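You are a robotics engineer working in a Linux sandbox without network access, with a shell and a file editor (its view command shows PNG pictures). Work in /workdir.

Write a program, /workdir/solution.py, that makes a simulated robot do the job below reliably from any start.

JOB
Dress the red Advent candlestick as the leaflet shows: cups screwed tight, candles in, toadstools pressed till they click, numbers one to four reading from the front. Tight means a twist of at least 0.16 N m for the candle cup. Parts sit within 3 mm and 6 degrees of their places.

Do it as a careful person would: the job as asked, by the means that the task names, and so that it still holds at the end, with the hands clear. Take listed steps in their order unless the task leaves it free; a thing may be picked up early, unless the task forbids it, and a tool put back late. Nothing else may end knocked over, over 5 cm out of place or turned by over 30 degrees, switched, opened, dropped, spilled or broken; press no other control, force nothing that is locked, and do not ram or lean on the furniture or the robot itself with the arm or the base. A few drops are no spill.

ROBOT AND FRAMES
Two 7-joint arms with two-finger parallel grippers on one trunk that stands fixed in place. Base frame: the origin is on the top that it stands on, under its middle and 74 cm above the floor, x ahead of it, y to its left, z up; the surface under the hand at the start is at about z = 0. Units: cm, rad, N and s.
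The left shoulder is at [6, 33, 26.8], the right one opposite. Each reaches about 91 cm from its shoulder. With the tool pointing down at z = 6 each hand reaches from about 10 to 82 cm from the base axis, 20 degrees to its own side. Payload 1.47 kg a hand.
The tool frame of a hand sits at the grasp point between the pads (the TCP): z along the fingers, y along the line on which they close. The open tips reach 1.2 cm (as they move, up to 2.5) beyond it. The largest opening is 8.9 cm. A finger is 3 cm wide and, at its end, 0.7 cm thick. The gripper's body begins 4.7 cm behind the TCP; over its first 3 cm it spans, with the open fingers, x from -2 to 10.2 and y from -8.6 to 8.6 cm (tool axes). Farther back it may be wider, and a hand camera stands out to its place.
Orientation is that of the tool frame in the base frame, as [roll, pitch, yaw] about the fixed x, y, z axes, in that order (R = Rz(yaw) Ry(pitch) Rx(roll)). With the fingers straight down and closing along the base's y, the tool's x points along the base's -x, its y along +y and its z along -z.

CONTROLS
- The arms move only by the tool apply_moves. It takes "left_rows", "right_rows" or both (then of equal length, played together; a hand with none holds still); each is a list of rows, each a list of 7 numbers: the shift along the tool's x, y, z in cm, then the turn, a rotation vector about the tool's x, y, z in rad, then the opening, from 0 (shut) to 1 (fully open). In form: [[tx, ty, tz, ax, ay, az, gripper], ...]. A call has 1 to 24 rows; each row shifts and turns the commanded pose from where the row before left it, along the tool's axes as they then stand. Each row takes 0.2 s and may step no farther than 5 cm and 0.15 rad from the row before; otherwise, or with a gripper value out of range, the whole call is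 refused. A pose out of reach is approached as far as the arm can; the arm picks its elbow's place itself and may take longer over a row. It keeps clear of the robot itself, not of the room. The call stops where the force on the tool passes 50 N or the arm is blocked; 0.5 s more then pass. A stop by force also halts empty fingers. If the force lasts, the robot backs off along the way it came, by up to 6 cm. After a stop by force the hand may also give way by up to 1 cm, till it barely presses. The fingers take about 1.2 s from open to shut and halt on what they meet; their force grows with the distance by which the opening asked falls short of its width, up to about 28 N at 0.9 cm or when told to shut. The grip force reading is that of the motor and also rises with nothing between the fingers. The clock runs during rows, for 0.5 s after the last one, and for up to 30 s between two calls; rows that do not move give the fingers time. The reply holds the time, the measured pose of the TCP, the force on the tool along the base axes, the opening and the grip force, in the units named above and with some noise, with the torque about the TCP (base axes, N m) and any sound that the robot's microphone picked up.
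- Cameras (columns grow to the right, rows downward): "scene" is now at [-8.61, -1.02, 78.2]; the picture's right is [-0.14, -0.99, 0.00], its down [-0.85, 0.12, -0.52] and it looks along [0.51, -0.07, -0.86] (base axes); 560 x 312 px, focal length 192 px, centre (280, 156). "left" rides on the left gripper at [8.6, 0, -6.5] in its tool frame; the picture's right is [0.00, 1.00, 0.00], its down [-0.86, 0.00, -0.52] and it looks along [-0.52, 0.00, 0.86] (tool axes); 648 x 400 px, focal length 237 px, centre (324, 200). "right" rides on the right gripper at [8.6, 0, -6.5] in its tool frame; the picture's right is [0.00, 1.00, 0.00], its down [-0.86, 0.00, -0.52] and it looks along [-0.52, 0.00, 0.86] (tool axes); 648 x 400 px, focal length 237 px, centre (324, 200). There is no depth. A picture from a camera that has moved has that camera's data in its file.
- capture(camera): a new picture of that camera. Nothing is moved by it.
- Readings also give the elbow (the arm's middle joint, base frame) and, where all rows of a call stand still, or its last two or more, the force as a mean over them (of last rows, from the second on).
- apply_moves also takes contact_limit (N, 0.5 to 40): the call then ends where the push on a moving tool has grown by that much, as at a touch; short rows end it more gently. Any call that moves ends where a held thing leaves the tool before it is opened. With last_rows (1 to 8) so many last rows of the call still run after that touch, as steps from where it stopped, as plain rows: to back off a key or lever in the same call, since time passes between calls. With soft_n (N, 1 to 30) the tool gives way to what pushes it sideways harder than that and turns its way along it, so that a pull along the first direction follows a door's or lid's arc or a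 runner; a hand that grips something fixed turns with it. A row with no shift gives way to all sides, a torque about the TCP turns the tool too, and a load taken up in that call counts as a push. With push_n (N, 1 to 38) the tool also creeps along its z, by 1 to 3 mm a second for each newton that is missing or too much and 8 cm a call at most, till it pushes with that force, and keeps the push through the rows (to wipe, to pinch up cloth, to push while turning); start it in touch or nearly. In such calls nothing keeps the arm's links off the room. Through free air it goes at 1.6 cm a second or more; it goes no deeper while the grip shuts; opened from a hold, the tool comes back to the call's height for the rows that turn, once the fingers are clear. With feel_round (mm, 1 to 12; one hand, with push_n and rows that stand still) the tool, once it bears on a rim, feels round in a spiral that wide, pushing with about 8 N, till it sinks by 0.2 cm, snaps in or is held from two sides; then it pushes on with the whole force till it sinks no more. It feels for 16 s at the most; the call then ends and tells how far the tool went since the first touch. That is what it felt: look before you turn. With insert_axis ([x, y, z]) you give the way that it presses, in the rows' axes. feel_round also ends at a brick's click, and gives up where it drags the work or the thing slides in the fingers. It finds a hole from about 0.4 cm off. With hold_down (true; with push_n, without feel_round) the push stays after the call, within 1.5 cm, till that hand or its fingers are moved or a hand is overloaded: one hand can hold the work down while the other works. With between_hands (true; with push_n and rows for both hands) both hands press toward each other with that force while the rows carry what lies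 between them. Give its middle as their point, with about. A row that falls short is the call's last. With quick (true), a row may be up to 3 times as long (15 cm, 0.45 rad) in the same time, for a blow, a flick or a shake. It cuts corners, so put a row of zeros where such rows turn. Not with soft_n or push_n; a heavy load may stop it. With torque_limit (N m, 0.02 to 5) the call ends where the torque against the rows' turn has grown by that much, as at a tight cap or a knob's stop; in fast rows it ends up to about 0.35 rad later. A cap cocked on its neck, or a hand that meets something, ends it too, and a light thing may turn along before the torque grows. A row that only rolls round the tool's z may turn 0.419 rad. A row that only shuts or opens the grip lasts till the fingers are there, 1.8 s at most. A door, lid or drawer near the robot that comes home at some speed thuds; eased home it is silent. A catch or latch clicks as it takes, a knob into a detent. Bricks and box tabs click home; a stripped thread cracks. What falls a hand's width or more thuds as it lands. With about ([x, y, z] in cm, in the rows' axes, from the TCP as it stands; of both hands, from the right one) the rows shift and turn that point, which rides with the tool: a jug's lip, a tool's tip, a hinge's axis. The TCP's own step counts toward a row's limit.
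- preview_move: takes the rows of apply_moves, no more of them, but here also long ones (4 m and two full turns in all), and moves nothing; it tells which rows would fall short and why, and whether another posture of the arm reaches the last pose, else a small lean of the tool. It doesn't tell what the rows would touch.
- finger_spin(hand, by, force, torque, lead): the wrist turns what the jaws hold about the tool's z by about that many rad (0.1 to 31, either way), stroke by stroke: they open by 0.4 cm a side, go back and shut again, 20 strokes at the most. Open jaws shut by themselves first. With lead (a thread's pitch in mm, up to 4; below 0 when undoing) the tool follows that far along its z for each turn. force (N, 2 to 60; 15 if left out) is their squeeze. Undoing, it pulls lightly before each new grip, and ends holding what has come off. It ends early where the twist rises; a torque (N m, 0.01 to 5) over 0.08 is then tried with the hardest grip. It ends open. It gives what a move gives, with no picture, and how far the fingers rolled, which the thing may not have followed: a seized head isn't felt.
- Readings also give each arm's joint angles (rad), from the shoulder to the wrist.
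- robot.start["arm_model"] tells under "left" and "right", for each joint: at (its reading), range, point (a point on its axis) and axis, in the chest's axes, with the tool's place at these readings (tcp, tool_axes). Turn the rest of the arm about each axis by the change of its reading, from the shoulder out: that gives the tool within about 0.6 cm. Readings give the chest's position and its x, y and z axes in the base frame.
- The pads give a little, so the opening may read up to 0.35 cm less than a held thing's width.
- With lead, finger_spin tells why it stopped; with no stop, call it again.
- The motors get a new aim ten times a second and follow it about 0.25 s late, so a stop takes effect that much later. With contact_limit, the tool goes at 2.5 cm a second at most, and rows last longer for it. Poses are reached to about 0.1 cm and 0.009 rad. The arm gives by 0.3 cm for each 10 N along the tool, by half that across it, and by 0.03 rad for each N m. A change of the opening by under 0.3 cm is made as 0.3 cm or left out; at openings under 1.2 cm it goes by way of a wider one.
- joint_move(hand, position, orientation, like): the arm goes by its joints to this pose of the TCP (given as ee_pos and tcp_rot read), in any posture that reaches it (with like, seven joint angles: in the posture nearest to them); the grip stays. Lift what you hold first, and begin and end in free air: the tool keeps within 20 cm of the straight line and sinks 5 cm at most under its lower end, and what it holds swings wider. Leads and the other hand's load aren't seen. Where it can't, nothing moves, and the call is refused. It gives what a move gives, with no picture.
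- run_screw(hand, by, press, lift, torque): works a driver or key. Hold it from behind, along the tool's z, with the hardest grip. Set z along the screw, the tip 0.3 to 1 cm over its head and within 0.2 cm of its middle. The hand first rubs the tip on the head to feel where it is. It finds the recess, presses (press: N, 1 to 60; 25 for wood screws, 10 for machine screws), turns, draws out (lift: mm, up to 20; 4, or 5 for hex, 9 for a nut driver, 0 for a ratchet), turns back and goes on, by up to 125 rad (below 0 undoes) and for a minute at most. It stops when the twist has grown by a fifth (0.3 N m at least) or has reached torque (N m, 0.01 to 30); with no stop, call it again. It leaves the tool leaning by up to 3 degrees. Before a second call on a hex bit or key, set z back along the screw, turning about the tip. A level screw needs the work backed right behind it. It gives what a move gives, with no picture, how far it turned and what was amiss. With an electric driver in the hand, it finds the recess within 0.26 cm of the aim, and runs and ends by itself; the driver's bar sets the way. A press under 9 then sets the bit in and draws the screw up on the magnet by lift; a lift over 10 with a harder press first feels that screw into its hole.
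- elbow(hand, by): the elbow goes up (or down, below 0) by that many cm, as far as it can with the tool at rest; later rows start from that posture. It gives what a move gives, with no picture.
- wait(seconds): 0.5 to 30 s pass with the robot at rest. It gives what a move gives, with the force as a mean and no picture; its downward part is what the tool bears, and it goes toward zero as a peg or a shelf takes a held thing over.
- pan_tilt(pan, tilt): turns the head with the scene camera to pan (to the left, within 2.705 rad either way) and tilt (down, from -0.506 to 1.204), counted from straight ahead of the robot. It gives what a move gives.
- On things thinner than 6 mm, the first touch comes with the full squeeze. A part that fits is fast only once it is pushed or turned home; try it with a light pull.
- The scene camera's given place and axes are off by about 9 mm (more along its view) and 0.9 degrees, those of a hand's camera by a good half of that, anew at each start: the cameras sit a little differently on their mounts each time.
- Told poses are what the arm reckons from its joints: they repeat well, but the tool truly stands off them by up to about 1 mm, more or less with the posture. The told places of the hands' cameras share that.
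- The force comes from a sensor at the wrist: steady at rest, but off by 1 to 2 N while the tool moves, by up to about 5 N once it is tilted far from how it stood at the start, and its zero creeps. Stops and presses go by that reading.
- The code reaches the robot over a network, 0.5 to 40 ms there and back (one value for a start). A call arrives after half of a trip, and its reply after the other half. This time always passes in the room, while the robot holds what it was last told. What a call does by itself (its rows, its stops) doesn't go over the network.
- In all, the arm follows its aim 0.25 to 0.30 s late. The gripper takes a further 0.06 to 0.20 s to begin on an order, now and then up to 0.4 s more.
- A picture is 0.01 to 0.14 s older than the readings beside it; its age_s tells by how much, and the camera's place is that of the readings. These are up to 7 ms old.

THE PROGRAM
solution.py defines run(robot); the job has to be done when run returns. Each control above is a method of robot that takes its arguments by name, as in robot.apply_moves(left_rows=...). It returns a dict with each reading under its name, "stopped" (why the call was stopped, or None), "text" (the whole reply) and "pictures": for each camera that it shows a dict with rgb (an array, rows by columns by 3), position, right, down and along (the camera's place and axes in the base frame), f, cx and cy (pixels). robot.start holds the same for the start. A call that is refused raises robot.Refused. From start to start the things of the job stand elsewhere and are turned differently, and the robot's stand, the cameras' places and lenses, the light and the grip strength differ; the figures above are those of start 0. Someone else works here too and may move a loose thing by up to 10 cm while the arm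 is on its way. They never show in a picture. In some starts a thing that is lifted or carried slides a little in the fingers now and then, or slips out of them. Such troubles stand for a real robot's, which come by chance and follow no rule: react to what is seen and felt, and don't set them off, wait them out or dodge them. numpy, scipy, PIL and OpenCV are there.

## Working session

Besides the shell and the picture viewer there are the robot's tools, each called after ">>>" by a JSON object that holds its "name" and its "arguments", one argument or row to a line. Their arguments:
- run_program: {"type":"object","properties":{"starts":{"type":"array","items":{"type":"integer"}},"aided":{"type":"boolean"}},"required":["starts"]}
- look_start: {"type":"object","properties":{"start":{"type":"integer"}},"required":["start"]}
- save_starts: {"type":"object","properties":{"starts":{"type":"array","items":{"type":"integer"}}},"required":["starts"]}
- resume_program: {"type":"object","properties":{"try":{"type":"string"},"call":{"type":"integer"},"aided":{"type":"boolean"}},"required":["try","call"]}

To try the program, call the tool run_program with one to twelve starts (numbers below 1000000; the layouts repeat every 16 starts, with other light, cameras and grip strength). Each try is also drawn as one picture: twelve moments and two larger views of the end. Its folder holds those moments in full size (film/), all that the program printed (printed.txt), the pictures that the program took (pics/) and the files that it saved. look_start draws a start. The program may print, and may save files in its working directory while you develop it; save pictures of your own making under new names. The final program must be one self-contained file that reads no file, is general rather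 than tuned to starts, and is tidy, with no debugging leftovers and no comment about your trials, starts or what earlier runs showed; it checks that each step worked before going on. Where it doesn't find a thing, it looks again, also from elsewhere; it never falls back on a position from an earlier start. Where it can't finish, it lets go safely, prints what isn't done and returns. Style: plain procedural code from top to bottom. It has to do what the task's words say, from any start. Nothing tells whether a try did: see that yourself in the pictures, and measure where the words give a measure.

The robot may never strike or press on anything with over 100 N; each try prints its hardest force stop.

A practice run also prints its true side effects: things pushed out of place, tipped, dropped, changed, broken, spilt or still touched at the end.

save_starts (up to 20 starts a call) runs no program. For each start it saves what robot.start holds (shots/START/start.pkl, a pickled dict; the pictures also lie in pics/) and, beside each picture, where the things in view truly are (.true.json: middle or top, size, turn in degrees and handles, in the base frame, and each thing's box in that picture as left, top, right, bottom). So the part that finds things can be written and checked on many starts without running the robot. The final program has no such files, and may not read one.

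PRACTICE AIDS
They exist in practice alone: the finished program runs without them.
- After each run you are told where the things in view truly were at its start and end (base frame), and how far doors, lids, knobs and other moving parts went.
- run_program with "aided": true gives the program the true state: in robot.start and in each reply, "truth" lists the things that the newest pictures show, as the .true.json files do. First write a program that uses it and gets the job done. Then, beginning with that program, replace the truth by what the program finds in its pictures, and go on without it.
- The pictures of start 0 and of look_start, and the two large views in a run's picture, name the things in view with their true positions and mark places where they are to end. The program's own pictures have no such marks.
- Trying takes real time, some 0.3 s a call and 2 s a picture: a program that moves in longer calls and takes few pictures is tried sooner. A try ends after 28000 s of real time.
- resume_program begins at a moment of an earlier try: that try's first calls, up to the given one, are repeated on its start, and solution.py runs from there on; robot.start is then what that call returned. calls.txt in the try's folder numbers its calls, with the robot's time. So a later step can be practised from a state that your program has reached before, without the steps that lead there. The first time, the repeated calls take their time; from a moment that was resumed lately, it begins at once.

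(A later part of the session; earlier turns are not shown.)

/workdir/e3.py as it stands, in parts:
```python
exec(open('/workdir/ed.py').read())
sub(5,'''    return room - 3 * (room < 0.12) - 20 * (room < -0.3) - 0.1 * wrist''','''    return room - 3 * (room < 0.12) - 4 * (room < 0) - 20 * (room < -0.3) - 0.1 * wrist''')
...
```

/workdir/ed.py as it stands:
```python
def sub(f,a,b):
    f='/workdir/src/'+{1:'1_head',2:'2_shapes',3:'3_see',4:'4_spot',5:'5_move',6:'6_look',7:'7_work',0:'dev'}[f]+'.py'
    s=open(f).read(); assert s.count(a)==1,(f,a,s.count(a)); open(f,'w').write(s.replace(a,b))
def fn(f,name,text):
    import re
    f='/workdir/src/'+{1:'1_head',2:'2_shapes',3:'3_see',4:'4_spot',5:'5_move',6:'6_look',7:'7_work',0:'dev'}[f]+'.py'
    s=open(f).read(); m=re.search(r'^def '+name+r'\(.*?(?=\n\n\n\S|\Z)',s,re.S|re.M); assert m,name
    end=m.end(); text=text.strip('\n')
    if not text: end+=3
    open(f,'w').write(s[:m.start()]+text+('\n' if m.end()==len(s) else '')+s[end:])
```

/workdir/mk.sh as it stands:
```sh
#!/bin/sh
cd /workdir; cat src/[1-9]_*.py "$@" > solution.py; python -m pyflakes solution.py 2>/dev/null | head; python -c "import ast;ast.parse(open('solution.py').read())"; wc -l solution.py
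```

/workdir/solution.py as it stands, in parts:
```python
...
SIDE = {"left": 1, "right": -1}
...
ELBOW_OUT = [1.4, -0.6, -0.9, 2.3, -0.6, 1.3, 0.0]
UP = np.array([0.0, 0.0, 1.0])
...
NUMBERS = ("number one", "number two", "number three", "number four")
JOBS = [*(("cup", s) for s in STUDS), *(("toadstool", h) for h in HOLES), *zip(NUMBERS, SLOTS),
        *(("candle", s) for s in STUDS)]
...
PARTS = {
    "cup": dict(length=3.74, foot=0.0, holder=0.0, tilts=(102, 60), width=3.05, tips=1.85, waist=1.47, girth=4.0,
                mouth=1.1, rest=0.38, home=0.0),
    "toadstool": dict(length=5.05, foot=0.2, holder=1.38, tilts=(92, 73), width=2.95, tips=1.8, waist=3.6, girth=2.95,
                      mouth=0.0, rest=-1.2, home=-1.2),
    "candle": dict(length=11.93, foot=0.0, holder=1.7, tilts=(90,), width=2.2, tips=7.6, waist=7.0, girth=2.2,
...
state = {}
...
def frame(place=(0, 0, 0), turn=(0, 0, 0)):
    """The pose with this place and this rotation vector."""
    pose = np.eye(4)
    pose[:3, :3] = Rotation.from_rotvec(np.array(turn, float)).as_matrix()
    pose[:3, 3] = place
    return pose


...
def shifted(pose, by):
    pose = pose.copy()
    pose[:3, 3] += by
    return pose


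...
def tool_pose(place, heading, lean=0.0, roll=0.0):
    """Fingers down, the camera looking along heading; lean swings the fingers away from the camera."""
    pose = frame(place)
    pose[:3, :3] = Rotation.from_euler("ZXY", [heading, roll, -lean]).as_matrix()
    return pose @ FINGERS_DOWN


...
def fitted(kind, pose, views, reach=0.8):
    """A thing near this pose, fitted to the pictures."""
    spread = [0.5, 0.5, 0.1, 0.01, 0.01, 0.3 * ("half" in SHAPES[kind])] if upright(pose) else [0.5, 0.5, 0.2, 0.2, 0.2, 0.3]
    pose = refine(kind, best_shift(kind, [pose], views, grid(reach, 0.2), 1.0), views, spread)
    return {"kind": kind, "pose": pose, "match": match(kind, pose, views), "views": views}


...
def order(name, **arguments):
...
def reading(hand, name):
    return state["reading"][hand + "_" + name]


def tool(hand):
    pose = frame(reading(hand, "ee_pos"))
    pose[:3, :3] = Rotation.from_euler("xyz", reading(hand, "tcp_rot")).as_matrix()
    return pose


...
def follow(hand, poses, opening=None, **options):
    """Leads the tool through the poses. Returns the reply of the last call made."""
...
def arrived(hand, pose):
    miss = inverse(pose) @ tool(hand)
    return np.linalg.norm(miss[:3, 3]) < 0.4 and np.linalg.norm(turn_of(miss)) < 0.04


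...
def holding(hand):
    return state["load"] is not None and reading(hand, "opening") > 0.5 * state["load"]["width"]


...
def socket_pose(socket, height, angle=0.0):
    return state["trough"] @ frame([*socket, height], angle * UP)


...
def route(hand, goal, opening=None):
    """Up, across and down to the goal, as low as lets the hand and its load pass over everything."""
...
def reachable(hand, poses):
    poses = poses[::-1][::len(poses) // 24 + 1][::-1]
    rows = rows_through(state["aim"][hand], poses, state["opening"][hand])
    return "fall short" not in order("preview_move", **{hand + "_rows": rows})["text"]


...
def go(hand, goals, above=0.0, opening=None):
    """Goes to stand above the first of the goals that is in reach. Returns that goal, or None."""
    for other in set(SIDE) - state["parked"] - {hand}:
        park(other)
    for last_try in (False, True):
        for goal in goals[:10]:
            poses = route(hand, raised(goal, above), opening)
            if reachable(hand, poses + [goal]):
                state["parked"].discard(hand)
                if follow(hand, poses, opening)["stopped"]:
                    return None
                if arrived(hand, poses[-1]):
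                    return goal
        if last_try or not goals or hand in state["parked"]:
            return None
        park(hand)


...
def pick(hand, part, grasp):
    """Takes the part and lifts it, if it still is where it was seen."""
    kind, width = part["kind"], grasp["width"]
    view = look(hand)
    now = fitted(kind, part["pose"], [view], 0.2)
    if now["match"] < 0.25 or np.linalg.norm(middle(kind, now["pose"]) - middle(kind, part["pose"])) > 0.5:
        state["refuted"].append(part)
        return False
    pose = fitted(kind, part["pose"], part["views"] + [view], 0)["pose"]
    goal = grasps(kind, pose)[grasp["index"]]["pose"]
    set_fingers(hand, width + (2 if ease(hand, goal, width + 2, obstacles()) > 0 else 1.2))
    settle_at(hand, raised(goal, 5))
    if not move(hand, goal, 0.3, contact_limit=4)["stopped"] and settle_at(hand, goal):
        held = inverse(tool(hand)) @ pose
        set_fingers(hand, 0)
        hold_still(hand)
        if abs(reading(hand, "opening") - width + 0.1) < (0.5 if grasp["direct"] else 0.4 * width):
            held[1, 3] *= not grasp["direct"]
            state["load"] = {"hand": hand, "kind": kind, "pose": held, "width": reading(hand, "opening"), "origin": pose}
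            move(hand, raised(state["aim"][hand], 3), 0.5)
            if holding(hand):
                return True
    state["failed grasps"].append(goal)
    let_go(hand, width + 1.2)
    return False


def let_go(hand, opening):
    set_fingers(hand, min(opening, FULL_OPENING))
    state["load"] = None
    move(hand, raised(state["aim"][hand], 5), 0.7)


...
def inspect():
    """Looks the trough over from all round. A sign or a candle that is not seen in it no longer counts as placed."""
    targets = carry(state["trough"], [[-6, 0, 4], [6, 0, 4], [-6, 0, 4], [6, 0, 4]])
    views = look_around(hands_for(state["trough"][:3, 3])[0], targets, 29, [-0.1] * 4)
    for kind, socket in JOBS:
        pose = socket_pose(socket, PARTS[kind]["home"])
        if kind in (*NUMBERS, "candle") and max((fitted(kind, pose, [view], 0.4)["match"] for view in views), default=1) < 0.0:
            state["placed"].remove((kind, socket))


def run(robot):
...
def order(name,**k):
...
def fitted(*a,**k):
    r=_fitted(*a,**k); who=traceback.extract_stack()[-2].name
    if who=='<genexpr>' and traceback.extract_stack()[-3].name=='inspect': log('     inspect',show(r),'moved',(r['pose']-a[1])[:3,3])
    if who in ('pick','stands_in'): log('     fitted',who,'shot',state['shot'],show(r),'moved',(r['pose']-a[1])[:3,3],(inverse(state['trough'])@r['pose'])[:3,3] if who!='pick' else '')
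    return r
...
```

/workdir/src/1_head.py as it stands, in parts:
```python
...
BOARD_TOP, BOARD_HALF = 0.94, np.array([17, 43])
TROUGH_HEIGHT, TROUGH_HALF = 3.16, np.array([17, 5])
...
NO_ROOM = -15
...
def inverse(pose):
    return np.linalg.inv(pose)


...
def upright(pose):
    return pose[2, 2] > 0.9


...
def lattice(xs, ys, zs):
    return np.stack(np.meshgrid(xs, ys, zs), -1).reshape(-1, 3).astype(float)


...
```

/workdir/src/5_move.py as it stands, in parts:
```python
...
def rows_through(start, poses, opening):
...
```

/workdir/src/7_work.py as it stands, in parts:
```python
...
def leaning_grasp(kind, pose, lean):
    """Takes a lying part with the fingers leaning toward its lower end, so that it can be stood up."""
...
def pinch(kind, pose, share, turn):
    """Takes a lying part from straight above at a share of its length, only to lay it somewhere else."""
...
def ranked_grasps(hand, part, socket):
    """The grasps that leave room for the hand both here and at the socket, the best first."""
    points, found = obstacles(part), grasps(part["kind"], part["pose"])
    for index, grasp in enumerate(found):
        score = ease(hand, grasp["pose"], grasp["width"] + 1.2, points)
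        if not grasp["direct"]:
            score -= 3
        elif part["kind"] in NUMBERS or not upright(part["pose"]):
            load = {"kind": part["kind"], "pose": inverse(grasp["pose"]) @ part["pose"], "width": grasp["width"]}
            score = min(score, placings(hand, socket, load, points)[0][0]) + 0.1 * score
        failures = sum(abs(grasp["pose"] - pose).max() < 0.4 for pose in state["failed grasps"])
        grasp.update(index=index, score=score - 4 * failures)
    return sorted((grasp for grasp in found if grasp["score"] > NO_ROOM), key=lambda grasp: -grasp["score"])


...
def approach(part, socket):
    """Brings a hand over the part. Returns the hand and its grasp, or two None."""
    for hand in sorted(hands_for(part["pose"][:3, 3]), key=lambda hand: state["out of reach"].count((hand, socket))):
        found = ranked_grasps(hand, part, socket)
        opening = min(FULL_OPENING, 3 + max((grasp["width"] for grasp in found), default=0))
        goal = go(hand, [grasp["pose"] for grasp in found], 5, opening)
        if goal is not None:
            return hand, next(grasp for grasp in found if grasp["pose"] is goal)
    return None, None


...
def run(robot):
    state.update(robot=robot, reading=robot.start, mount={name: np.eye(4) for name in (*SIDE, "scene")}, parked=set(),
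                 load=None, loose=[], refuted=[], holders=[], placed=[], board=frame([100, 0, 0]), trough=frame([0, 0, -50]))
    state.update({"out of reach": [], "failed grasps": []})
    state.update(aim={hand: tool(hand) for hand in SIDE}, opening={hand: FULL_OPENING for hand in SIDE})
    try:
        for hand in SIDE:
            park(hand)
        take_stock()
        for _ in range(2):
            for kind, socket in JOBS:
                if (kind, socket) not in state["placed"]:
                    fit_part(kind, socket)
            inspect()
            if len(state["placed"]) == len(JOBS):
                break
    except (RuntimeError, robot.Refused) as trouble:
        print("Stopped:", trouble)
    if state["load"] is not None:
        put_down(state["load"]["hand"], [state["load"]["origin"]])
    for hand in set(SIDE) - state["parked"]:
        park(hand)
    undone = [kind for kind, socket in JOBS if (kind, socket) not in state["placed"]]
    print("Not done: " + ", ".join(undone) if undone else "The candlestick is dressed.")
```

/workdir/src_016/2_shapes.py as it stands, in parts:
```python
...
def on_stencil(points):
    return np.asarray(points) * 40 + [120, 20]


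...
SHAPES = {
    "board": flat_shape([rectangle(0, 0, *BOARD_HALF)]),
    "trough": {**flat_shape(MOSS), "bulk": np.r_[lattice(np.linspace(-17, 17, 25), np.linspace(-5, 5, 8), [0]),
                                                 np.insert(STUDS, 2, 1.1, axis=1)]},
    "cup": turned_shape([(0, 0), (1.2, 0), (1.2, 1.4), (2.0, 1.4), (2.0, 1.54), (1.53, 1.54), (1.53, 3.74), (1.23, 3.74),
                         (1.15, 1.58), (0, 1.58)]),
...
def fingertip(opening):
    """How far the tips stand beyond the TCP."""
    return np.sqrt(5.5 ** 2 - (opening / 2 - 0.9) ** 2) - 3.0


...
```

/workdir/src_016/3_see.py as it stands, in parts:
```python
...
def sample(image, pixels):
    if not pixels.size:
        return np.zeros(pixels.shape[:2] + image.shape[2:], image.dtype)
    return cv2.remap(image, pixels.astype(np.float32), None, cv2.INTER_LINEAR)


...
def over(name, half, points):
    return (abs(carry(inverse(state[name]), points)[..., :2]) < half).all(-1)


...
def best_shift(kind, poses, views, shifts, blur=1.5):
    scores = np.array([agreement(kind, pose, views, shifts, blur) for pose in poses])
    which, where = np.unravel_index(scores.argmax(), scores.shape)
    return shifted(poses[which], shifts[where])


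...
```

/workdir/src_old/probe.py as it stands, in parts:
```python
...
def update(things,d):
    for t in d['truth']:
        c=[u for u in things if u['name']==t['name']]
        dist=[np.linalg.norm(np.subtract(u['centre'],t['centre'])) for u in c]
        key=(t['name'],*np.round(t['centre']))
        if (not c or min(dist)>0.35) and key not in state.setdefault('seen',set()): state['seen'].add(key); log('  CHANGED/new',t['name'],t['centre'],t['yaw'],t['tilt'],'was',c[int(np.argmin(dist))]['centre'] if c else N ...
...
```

>>> {"name": "resume_program", "arguments": {
  "try": "021_start52",
  "call": 425,
  "aided": true
}}

```text
start 52: the program ran to its end; ended at 992 s after 5 calls; force stops 0; side effects: none; picture: runs/023_start52/film.png
truly, at the start (base frame, cm): candle trough middle [28.9, -0.3, 2.9], turned -176.0 degrees; advent candle middle [38.7, 27.2, 6.9], turned -90.0 degrees; advent candle middle [38.7, 35.7, 6.9], turned -90.0 degrees; advent candle middle [46.2, 27.2, 6.9], turned -90.0 degrees; advent candle middle [46.2, 35.7, 6.9], turned -90.0 degrees; number two sign middle [23.2, -23.7, 4.2], turned -90.0 degrees; number three sign middle [23.1, -32.2, 4.2], turned -90.0 degrees; number four sign middle [30.7, -23.8, 4.2], turned -90.0 degrees; candle cup middle [24.7, 28.9, 2.8], turned 6.0 degrees; candle cup middle [23.2, 35.8, 2.8], turned -90.0 degrees; candle cup middle [30.7, 27.2, 2.8], turned -90.0 degrees; candle cup middle [30.7, 35.7, 2.8], turned -90.0 degrees; wooden toadstool middle [36.3, -20.2, 2.4], turned -99.0 degrees; wooden toadstool middle [39.1, -27.8, 3.6], turned -90.0 degrees; wooden toadstool middle [39.1, -34.8, 3.6], turned -90.0 degrees; candlestick leaflet middle [65.9, 6.5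, 13.3], turned -88.0 degrees
truly, at the end (base frame, cm): candle trough middle [28.7, -0.3, 2.9], turned -176.0 degrees; advent candle middle [38.7, 27.2, 6.9], turned -90.0 degrees; advent candle middle [38.7, 35.7, 6.9], turned -90.0 degrees; advent candle middle [46.2, 27.2, 6.9], turned -90.0 degrees; advent candle middle [46.2, 35.7, 6.9], turned -90.0 degrees; number one sign middle [30.6, -32.2, 4.2], turned -90.0 degrees; number two sign middle [23.2, -23.7, 4.2], turned -90.0 degrees; number three sign middle [23.2, -32.2, 4.2], turned -90.0 degrees; number four sign middle [30.7, -23.8, 4.2], turned -90.0 degrees; candle cup middle [33.0, -2.0, 5.9], turned -30.0 degrees; candle cup middle [24.6, -2.5, 5.9], turned -172.0 degrees; candle cup middle [41.4, -1.5, 6.0], turned -94.0 degrees; candle cup middle [16.2, -3.1, 5.8], turned 160.0 degrees; wooden toadstool middle [20.2, 0.4, 5.3], turned 168.0 degrees; wooden toadstool middle [37.0, 1.5, 5.4], turned -86.0 degrees; wooden toadstool middle [28.6, 0.9, 5.4], turned -57.0 degrees
start [ 30.64 -32.27   9.  ] [-90.91  -0.06   0.21] [ 1.53  0.32 -1.71  2.52 -2.65 -0.72  1.02] [11.52, -24.71, 54.92]
left [0.738, -1.264, -0.71, 2.337, -0.71, 1.888, -0.251]
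rest [ 27.16 -50.03  31.06] [-153.01    0.11    0.21] [ 1.24  0.39 -2.24  2.02 -2.83 -1.37  1.57] [12.5, -26.6, 55.11]
refused it found no way there; nothing moved
0.4 [ 18.67 -54.24  32.89] [-0.35 -0.18 -0.92]
ok  [ 18.7  -54.18  32.88] [-152.92   22.92   -0.19] [ 0.53 -1.04 -0.64  2.29 -0.73  2.13 -0.48] [-12.4, -47.5, 45.19]
ok  [ 27.02 -50.02  31.01] [-152.9     0.29    0.21] [ 0.74 -1.27 -0.71  2.34 -0.72  1.9  -0.24] [-11.3, -53.71, 39.4]
```

```bash
cd /workdir && cp -r src src_023 && python - <<'E'
exec(open('/workdir/ed.py').read())
fn(5,'park','''
def swing_to(hand, pose):
    """Goes to the pose by the joints, ending with the elbow outward. Tells whether there is a way."""
    try:
        order("joint_move", hand=hand, position=pose[:3, 3].tolist(), like=ELBOW_OUT,
              orientation=Rotation.from_matrix(pose[:3, :3]).as_euler("xyz").tolist())
    except state["robot"].Refused:
        return False
    state["aim"][hand] = tool(hand)
    return True


def park(hand):
    """Takes the hand out to its side with the elbow outward, a posture that leaves room and reaches close in too.
    A wrist that has flipped over may get back only by way of a leaning tool."""
    heading = 0.85 * np.pi * SIDE[hand]
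    rest, *leaning = (tool_pose([27, 50 * SIDE[hand], 55], heading, lean) @ frame(24 * UP) for lean in (0, 0.4, 0.8))
    if not reachable(hand, route(hand, rest)):
        x, _, z = state["aim"][hand][:3, 3]
        follow(hand, route(hand, shifted(state["aim"][hand], [max(0, 30 - x), 0, max(0, 30 - z)])))
    follow(hand, route(hand, rest))
    if not swing_to(hand, rest) and any(swing_to(hand, pose) for pose in leaning):
        swing_to(hand, rest)
    if arrived(hand, rest):
        state["parked"].add(hand)
''')
sub(5,'''    for other in set(SIDE) - state["parked"] - {hand}:
        park(other)
''','''    for other in set(SIDE) - state["parked"]:
        if other != hand or reading(hand, "joint angles")[5] < 0 and not holding(hand):
            park(other)
''')
sub(7,'''    let_go(hand, width + 1.2)
    return False
''','''    let_go(hand, width + 1.2)
    park(hand)
    return False
''')
sub(7,'''    for kind, socket in JOBS:
        pose = socket_pose(socket, PARTS[kind]["home"])
        if kind in (*NUMBERS, "candle") and max((fitted(kind, pose, [view], 0.4)["match"] for view in views), default=1) < 0.0:
            state["placed"].remove((kind, socket))
''','''    for kind, socket in JOBS:
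        if views and kind in (*NUMBERS, "candle"):
            pose = socket_pose(socket, PARTS[kind]["home"])
            if all(fitted(kind, pose, [view], 0.4)["match"] < 0.2 for view in views):
                state["placed"].remove((kind, socket))
''')
E
./mk.sh; awk 'length>120{print FILENAME":"FNR": "length}' src/[1-7]_*.py; python -m pyflakes solution.py; echo rc $?; grep -n -h '.\{121,\}' src/[1-7]_*.py
```

```text
1334 solution.py
src/2_shapes.py:95: 121
src/3_see.py:81: 123
src/3_see.py:171: 127
src/4_spot.py:17: 125
src/4_spot.py:88: 128
src/5_move.py:225: 122
src/6_look.py:62: 128
src/7_work.py:27: 127
src/7_work.py:35: 124
src/7_work.py:103: 121
src/7_work.py:173: 135
src/7_work.py:185: 127
src/7_work.py:213: 122
src/7_work.py:250: 126
src/7_work.py:361: 125
rc 1
95:    "cup": turned_shape([(0, 0), (1.2, 0), (1.2, 1.4), (2.0, 1.4), (2.0, 1.54), (1.53, 1.54), (1.53, 3.74), (1.23, 3.74),
81:        shown &= ~(sample(shape["section"], on_stencil(np.dstack([x, z]))) & (abs(y) < shape.get("half", 1) - 0.02)).any(0)
171:    poses = [shifted(rough, depth * camera(view)[:3, 2]) @ frame(turn=a * UP) for a in np.radians(degrees) for depth in depths]
17:    spread = [0.5, 0.5, 0.1, 0.01, 0.01, 0.3 * ("half" in SHAPES[kind])] if upright(pose) else [0.5, 0.5, 0.2, 0.2, 0.2, 0.3]
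88:            free = over("board", BOARD_HALF, thing["pose"][:3, 3]) and not over("trough", TROUGH_HALF + 1, thing["pose"][:3, 3])
225:    """How good a place this is for the hand: much room, and the wrist well within its range. Below NO_ROOM it is none."""
62:    for spread, reaches in (([0.5, 0.5, 0.3, 0.03, 0.03, 0.03], (6, 4, 3, 2)), ([0.1, 0.1, 0.1, 0.01, 0.01, 0.01], (1.5, 1.5))):
27:    return {"pose": grasp @ frame([0, (near + far) / 2, -fingertip(min(far - near, 8))]), "width": far - near, "direct": False}
35:    return [leaning_grasp(kind, pose, lean) for lean in np.radians([45, 55, 35])] + [pinch(kind, pose, *p) for p in pinches]
103:            state["load"] = {"hand": hand, "kind": kind, "pose": held, "width": reading(hand, "opening"), "origin": pose}
173:    top, bottom = (socket_pose(point, height, angle) @ inverse(load["pose"]) for height in (spec["mouth"] + start, spec["rest"] - 0.5))
185:    offsets = sorted(lattice(np.arange(-3, 4), np.arange(-2, 3), [0]), key=lambda offset: np.hypot(offset[0], 2.1 * offset[1]))
213:        stopped = order("apply_moves", **{hand + "_rows": rows_through(aim, [onward], state["opening"][hand])})["stopped"]
250:    pose = best_shift(kind, [socket_pose(socket, PARTS[kind]["rest"])], views, np.outer(np.arange(-0.3, 0.91, 0.15), UP), 1.0)
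361:                 load=None, loose=[], refuted=[], holders=[], placed=[], board=frame([100, 0, 0]), trough=frame([0, 0, -50]))
python3.13: No module named pyflakes
```

```bash
cd /workdir && python - <<'E'
exec(open('/workdir/ed.py').read())
sub(2,'''(2.0, 1.54), (1.53, 1.54), (1.53, 3.74), (1.23, 3.74),
                         (1.15, 1.58),''','''(2.0, 1.54), (1.53, 1.54), (1.53, 3.74),
                         (1.23, 3.74), (1.15, 1.58),''')
sub(3,'''        shown &= ~(sample(shape["section"], on_stencil(np.dstack([x, z]))) & (abs(y) < shape.get("half", 1) - 0.02)).any(0)
''','''        solid = sample(shape["section"], on_stencil(np.dstack([x, z]))) & (abs(y) < shape.get("half", 1) - 0.02)
        shown &= ~solid.any(0)
''')
sub(3,'''@ frame(turn=a * UP) for a in np.radians(degrees) for depth in depths]''','''@ frame(turn=angle * UP)
             for angle in np.radians(degrees) for depth in depths]''')
sub(4,'''    spread = [0.5, 0.5, 0.1, 0.01, 0.01, 0.3 * ("half" in SHAPES[kind])] if upright(pose) else [0.5, 0.5, 0.2, 0.2, 0.2, 0.3]
''','''    turn = 0.3 if "half" in SHAPES[kind] else 0
    spread = [0.5, 0.5, 0.1, 0.01, 0.01, turn] if upright(pose) else [0.5, 0.5, 0.2, 0.2, 0.2, 0.3]
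''')
sub(4,'''            free = over("board", BOARD_HALF, thing["pose"][:3, 3]) and not over("trough", TROUGH_HALF + 1, thing["pose"][:3, 3])
''','''            place = thing["pose"][:3, 3]
            free = over("board", BOARD_HALF, place) and not over("trough", TROUGH_HALF + 1, place)
''')
sub(5,'''"""How good a place this is for the hand: much room, and the wrist well within its range. Below NO_ROOM it is none."""''',
'''"""How good a place this is for the hand: much room, the wrist well within its range. Below NO_ROOM it is none."""''')
sub(6,'''    for spread, reaches in (([0.5, 0.5, 0.3, 0.03, 0.03, 0.03], (6, 4, 3, 2)), ([0.1, 0.1, 0.1, 0.01, 0.01, 0.01], (1.5, 1.5))):
''','''    for spread, reaches in (([0.5, 0.5, 0.3, 0.03, 0.03, 0.03], (6, 4, 3, 2)),
                            ([0.1, 0.1, 0.1, 0.01, 0.01, 0.01], (1.5, 1.5))):
''')
sub(7,'''    return {"pose": grasp @ frame([0, (near + far) / 2, -fingertip(min(far - near, 8))]), "width": far - near, "direct": False}
''','''    grasp = grasp @ frame([0, (near + far) / 2, -fingertip(min(far - near, 8))])
    return {"pose": grasp, "width": far - near, "direct": False}
''')
sub(7,'''    return [leaning_grasp(kind, pose, lean) for lean in np.radians([45, 55, 35])] + [pinch(kind, pose, *p) for p in pinches]
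''','''    leaning = [leaning_grasp(kind, pose, lean) for lean in np.radians([45, 55, 35])]
    return leaning + [pinch(kind, pose, share, turn) for share, turn in pinches]
''')
sub(7,'''state["load"] = {"hand": hand, "kind": kind, "pose": held, "width": reading(hand, "opening"), "origin": pose}''',
'''state["load"] = dict(hand=hand, kind=kind, pose=held, width=reading(hand, "opening"), origin=pose)''')
sub(7,'''@ inverse(load["pose"]) for height in (spec["mouth"] + start, spec["rest"] - 0.5))''','''@ inverse(load["pose"])
                   for height in (spec["mouth"] + start, spec["rest"] - 0.5))''')
sub(7,'''    offsets = sorted(lattice(np.arange(-3, 4), np.arange(-2, 3), [0]), key=lambda offset: np.hypot(offset[0], 2.1 * offset[1]))
''','''    offsets = sorted(lattice(range(-3, 4), range(-2, 3), [0]), key=lambda offset: np.hypot(offset[0], 2.1 * offset[1]))
''')
sub(7,'''        stopped = order("apply_moves", **{hand + "_rows": rows_through(aim, [onward], state["opening"][hand])})["stopped"]
        aim = tool(hand) if stopped else onward
''','''        reply = order("apply_moves", **{hand + "_rows": rows_through(aim, [onward], state["opening"][hand])})
        aim = tool(hand) if reply["stopped"] else onward
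''')
sub(7,'''    pose = best_shift(kind, [socket_pose(socket, PARTS[kind]["rest"])], views, np.outer(np.arange(-0.3, 0.91, 0.15), UP), 1.0)
''','''    heights = np.outer(np.arange(-0.3, 0.91, 0.15), UP)
    pose = best_shift(kind, [socket_pose(socket, PARTS[kind]["rest"])], views, heights, 1.0)
''')
sub(7,'''    state.update(robot=robot, reading=robot.start, mount={name: np.eye(4) for name in (*SIDE, "scene")}, parked=set(),
                 load=None, loose=[], refuted=[], holders=[], placed=[], board=frame([100, 0, 0]), trough=frame([0, 0, -50]))
    state.update({"out of reach": [], "failed grasps": []})
''','''    state.update(robot=robot, reading=robot.start, mount={name: np.eye(4) for name in (*SIDE, "scene")}, parked=set(),
                 load=None, loose=[], refuted=[], holders=[], placed=[], out_of_reach=[], failed_grasps=[],
                 board=FAR_AWAY, trough=FAR_AWAY)
''')
E
sed -i 's/"out of reach"\]/"out_of_reach"]/g; s/"failed grasps"\]/"failed_grasps"]/g' src/7_work.py
grep -n "out of reach\|out_of_reach\|failed_grasps\|FAR_AWAY" src/*.py | cut -c1-150
```

```text
src/7_work.py:57:        failures = sum(abs(grasp["pose"] - pose).max() < 0.4 for pose in state["failed_grasps"])
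src/7_work.py:78:    for hand in sorted(hands_for(part["pose"][:3, 3]), key=lambda hand: state["out_of_reach"].count((hand, socket))):
src/7_work.py:109:    state["failed_grasps"].append(goal)
src/7_work.py:231:            state["out_of_reach"] += [(hand, socket)] * holding(hand)
src/7_work.py:279:        raise RuntimeError("a socket is out of reach")
src/7_work.py:365:                 load=None, loose=[], refuted=[], holders=[], placed=[], out_of_reach=[], failed_grasps=[],
src/7_work.py:366:                 board=FAR_AWAY, trough=FAR_AWAY)
```

```bash
cd /workdir && python - <<'E'
exec(open('/workdir/ed.py').read())
sub(7,'''    state.update(robot=robot, reading=robot.start, mount''','''    not_yet_seen = frame([100, 0, 0])
    state.update(robot=robot, reading=robot.start, mount''')
sub(7,'board=FAR_AWAY, trough=FAR_AWAY','board=not_yet_seen, trough=not_yet_seen')
E
./mk.sh; awk 'length>120{print FILENAME":"FNR": "length}' solution.py
cat > lint.py <<'E'
import ast,builtins,symtable,re
src=open('/workdir/solution.py').read(); t=ast.parse(src)
top=symtable.symtable(src,'s','exec'); defined={s.get_name() for s in top.get_symbols() if s.is_assigned() or s.is_imported() or s.is_namespace()}
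def walk(tb):
    for s in tb.get_symbols():
        if s.is_global() and s.is_referenced() and s.get_name() not in defined and not hasattr(builtins,s.get_name()): print('undefined',s.get_name(),tb.get_name())
    for c in tb.get_children(): walk(c)
walk(top)
loads=[n.id for n in ast.walk(t) if isinstance(n,ast.Name) and isinstance(n.ctx,ast.Load)]
print('unused globals',[d for d in defined if d not in loads and d!='run' and not d.startswith('.')])
for f in t.body:
    if isinstance(f,ast.FunctionDef):
        l={n.id for n in ast.walk(f) if isinstance(n,ast.Name) and isinstance(n.ctx,ast.Load)}
        s={n.id for n in ast.walk(f) if isinstance(n,ast.Name) and isinstance(n.ctx,ast.Store)}|{a.arg for a in f.args.args}
        if s-l-{'_'}: print('unused local',f.name,s-l-{'_'})
print(sorted(set(re.findall(r'state\["([^"]+)"\]',src))))
E
python lint.py; grep -n "open(\|truth\|pickle\|print(" solution.py; ls runs/021_start34/pics | tail -6; cat runs/021_start34/pics/$(ls runs/021_start34/pics | grep json | tail -1) | head -c 600
```

```text
1344 solution.py
unused globals ['on_level']
['aim', 'board', 'clicked', 'failed_grasps', 'holders', 'load', 'loose', 'mount', 'opening', 'out_of_reach', 'parked', 'placed', 'reading', 'refuted', 'robot', 'trough']
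1338:        print("Stopped:", trouble)
1344:    print("Not done: " + ", ".join(undone) if undone else "The candlestick is dressed.")
695_right.json
695_right.png
699_right.json
699_right.png
704_right.json
704_right.png
{"position": [26.96, -15.36, 33.98], "right": [-0.7709, -0.637, -0.0015], "down": [-0.5747, 0.6943, 0.4331], "along": [-0.2749, 0.3347, -0.9014], "f": 236.7, "cx": 324.0, "cy": 200.0, "age_s": 0.127}
```

```bash
cd /workdir && python - <<'E'
exec(open('/workdir/ed.py').read())
fn(3,'on_level','')
sub(7,'''                 board=not_yet_seen, trough=not_yet_seen)''','''                 clicked=False, board=not_yet_seen, trough=not_yet_seen)''')
E
./mk.sh; python lint.py; grep -n -B6 -A6 "^def sample" solution.py; tail -32 solution.py
```

```text
1337 solution.py
unused globals []
['aim', 'board', 'clicked', 'failed_grasps', 'holders', 'load', 'loose', 'mount', 'opening', 'out_of_reach', 'parked', 'placed', 'reading', 'refuted', 'robot', 'trough']
288-
289-def project(view, points):
290-    local = carry(inverse(camera(view)), points)
291-    return view["f"] * local[..., :2] / np.maximum(local[..., 2:], 0.5) + view["centre"]
292-
293-
294:def sample(image, pixels):
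295-    if not pixels.size:
296-        return np.zeros(pixels.shape[:2] + image.shape[2:], image.dtype)
297-    return cv2.remap(image, pixels.astype(np.float32), None, cv2.INTER_LINEAR)
298-
299-
300-# ---------------------------------------------------------------- matching outlines
    for kind, socket in JOBS:
        if views and kind in (*NUMBERS, "candle"):
            pose = socket_pose(socket, PARTS[kind]["home"])
            if all(fitted(kind, pose, [view], 0.4)["match"] < 0.2 for view in views):
                state["placed"].remove((kind, socket))


def run(robot):
    not_yet_seen = frame([100, 0, 0])
    state.update(robot=robot, reading=robot.start, mount={name: np.eye(4) for name in (*SIDE, "scene")}, parked=set(),
                 load=None, loose=[], refuted=[], holders=[], placed=[], out_of_reach=[], failed_grasps=[],
                 clicked=False, board=not_yet_seen, trough=not_yet_seen)
    state.update(aim={hand: tool(hand) for hand in SIDE}, opening={hand: FULL_OPENING for hand in SIDE})
    try:
        for hand in SIDE:
            park(hand)
        take_stock()
        for _ in range(2):
            for kind, socket in JOBS:
                if (kind, socket) not in state["placed"]:
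                    fit_part(kind, socket)
            inspect()
            if len(state["placed"]) == len(JOBS):
                break
    except (RuntimeError, robot.Refused) as trouble:
        print("Stopped:", trouble)
    if state["load"] is not None:
        put_down(state["load"]["hand"], [state["load"]["origin"]])
    for hand in set(SIDE) - state["parked"]:
        park(hand)
    undone = [kind for kind, socket in JOBS if (kind, socket) not in state["placed"]]
    print("Not done: " + ", ".join(undone) if undone else "The candlestick is dressed.")
```

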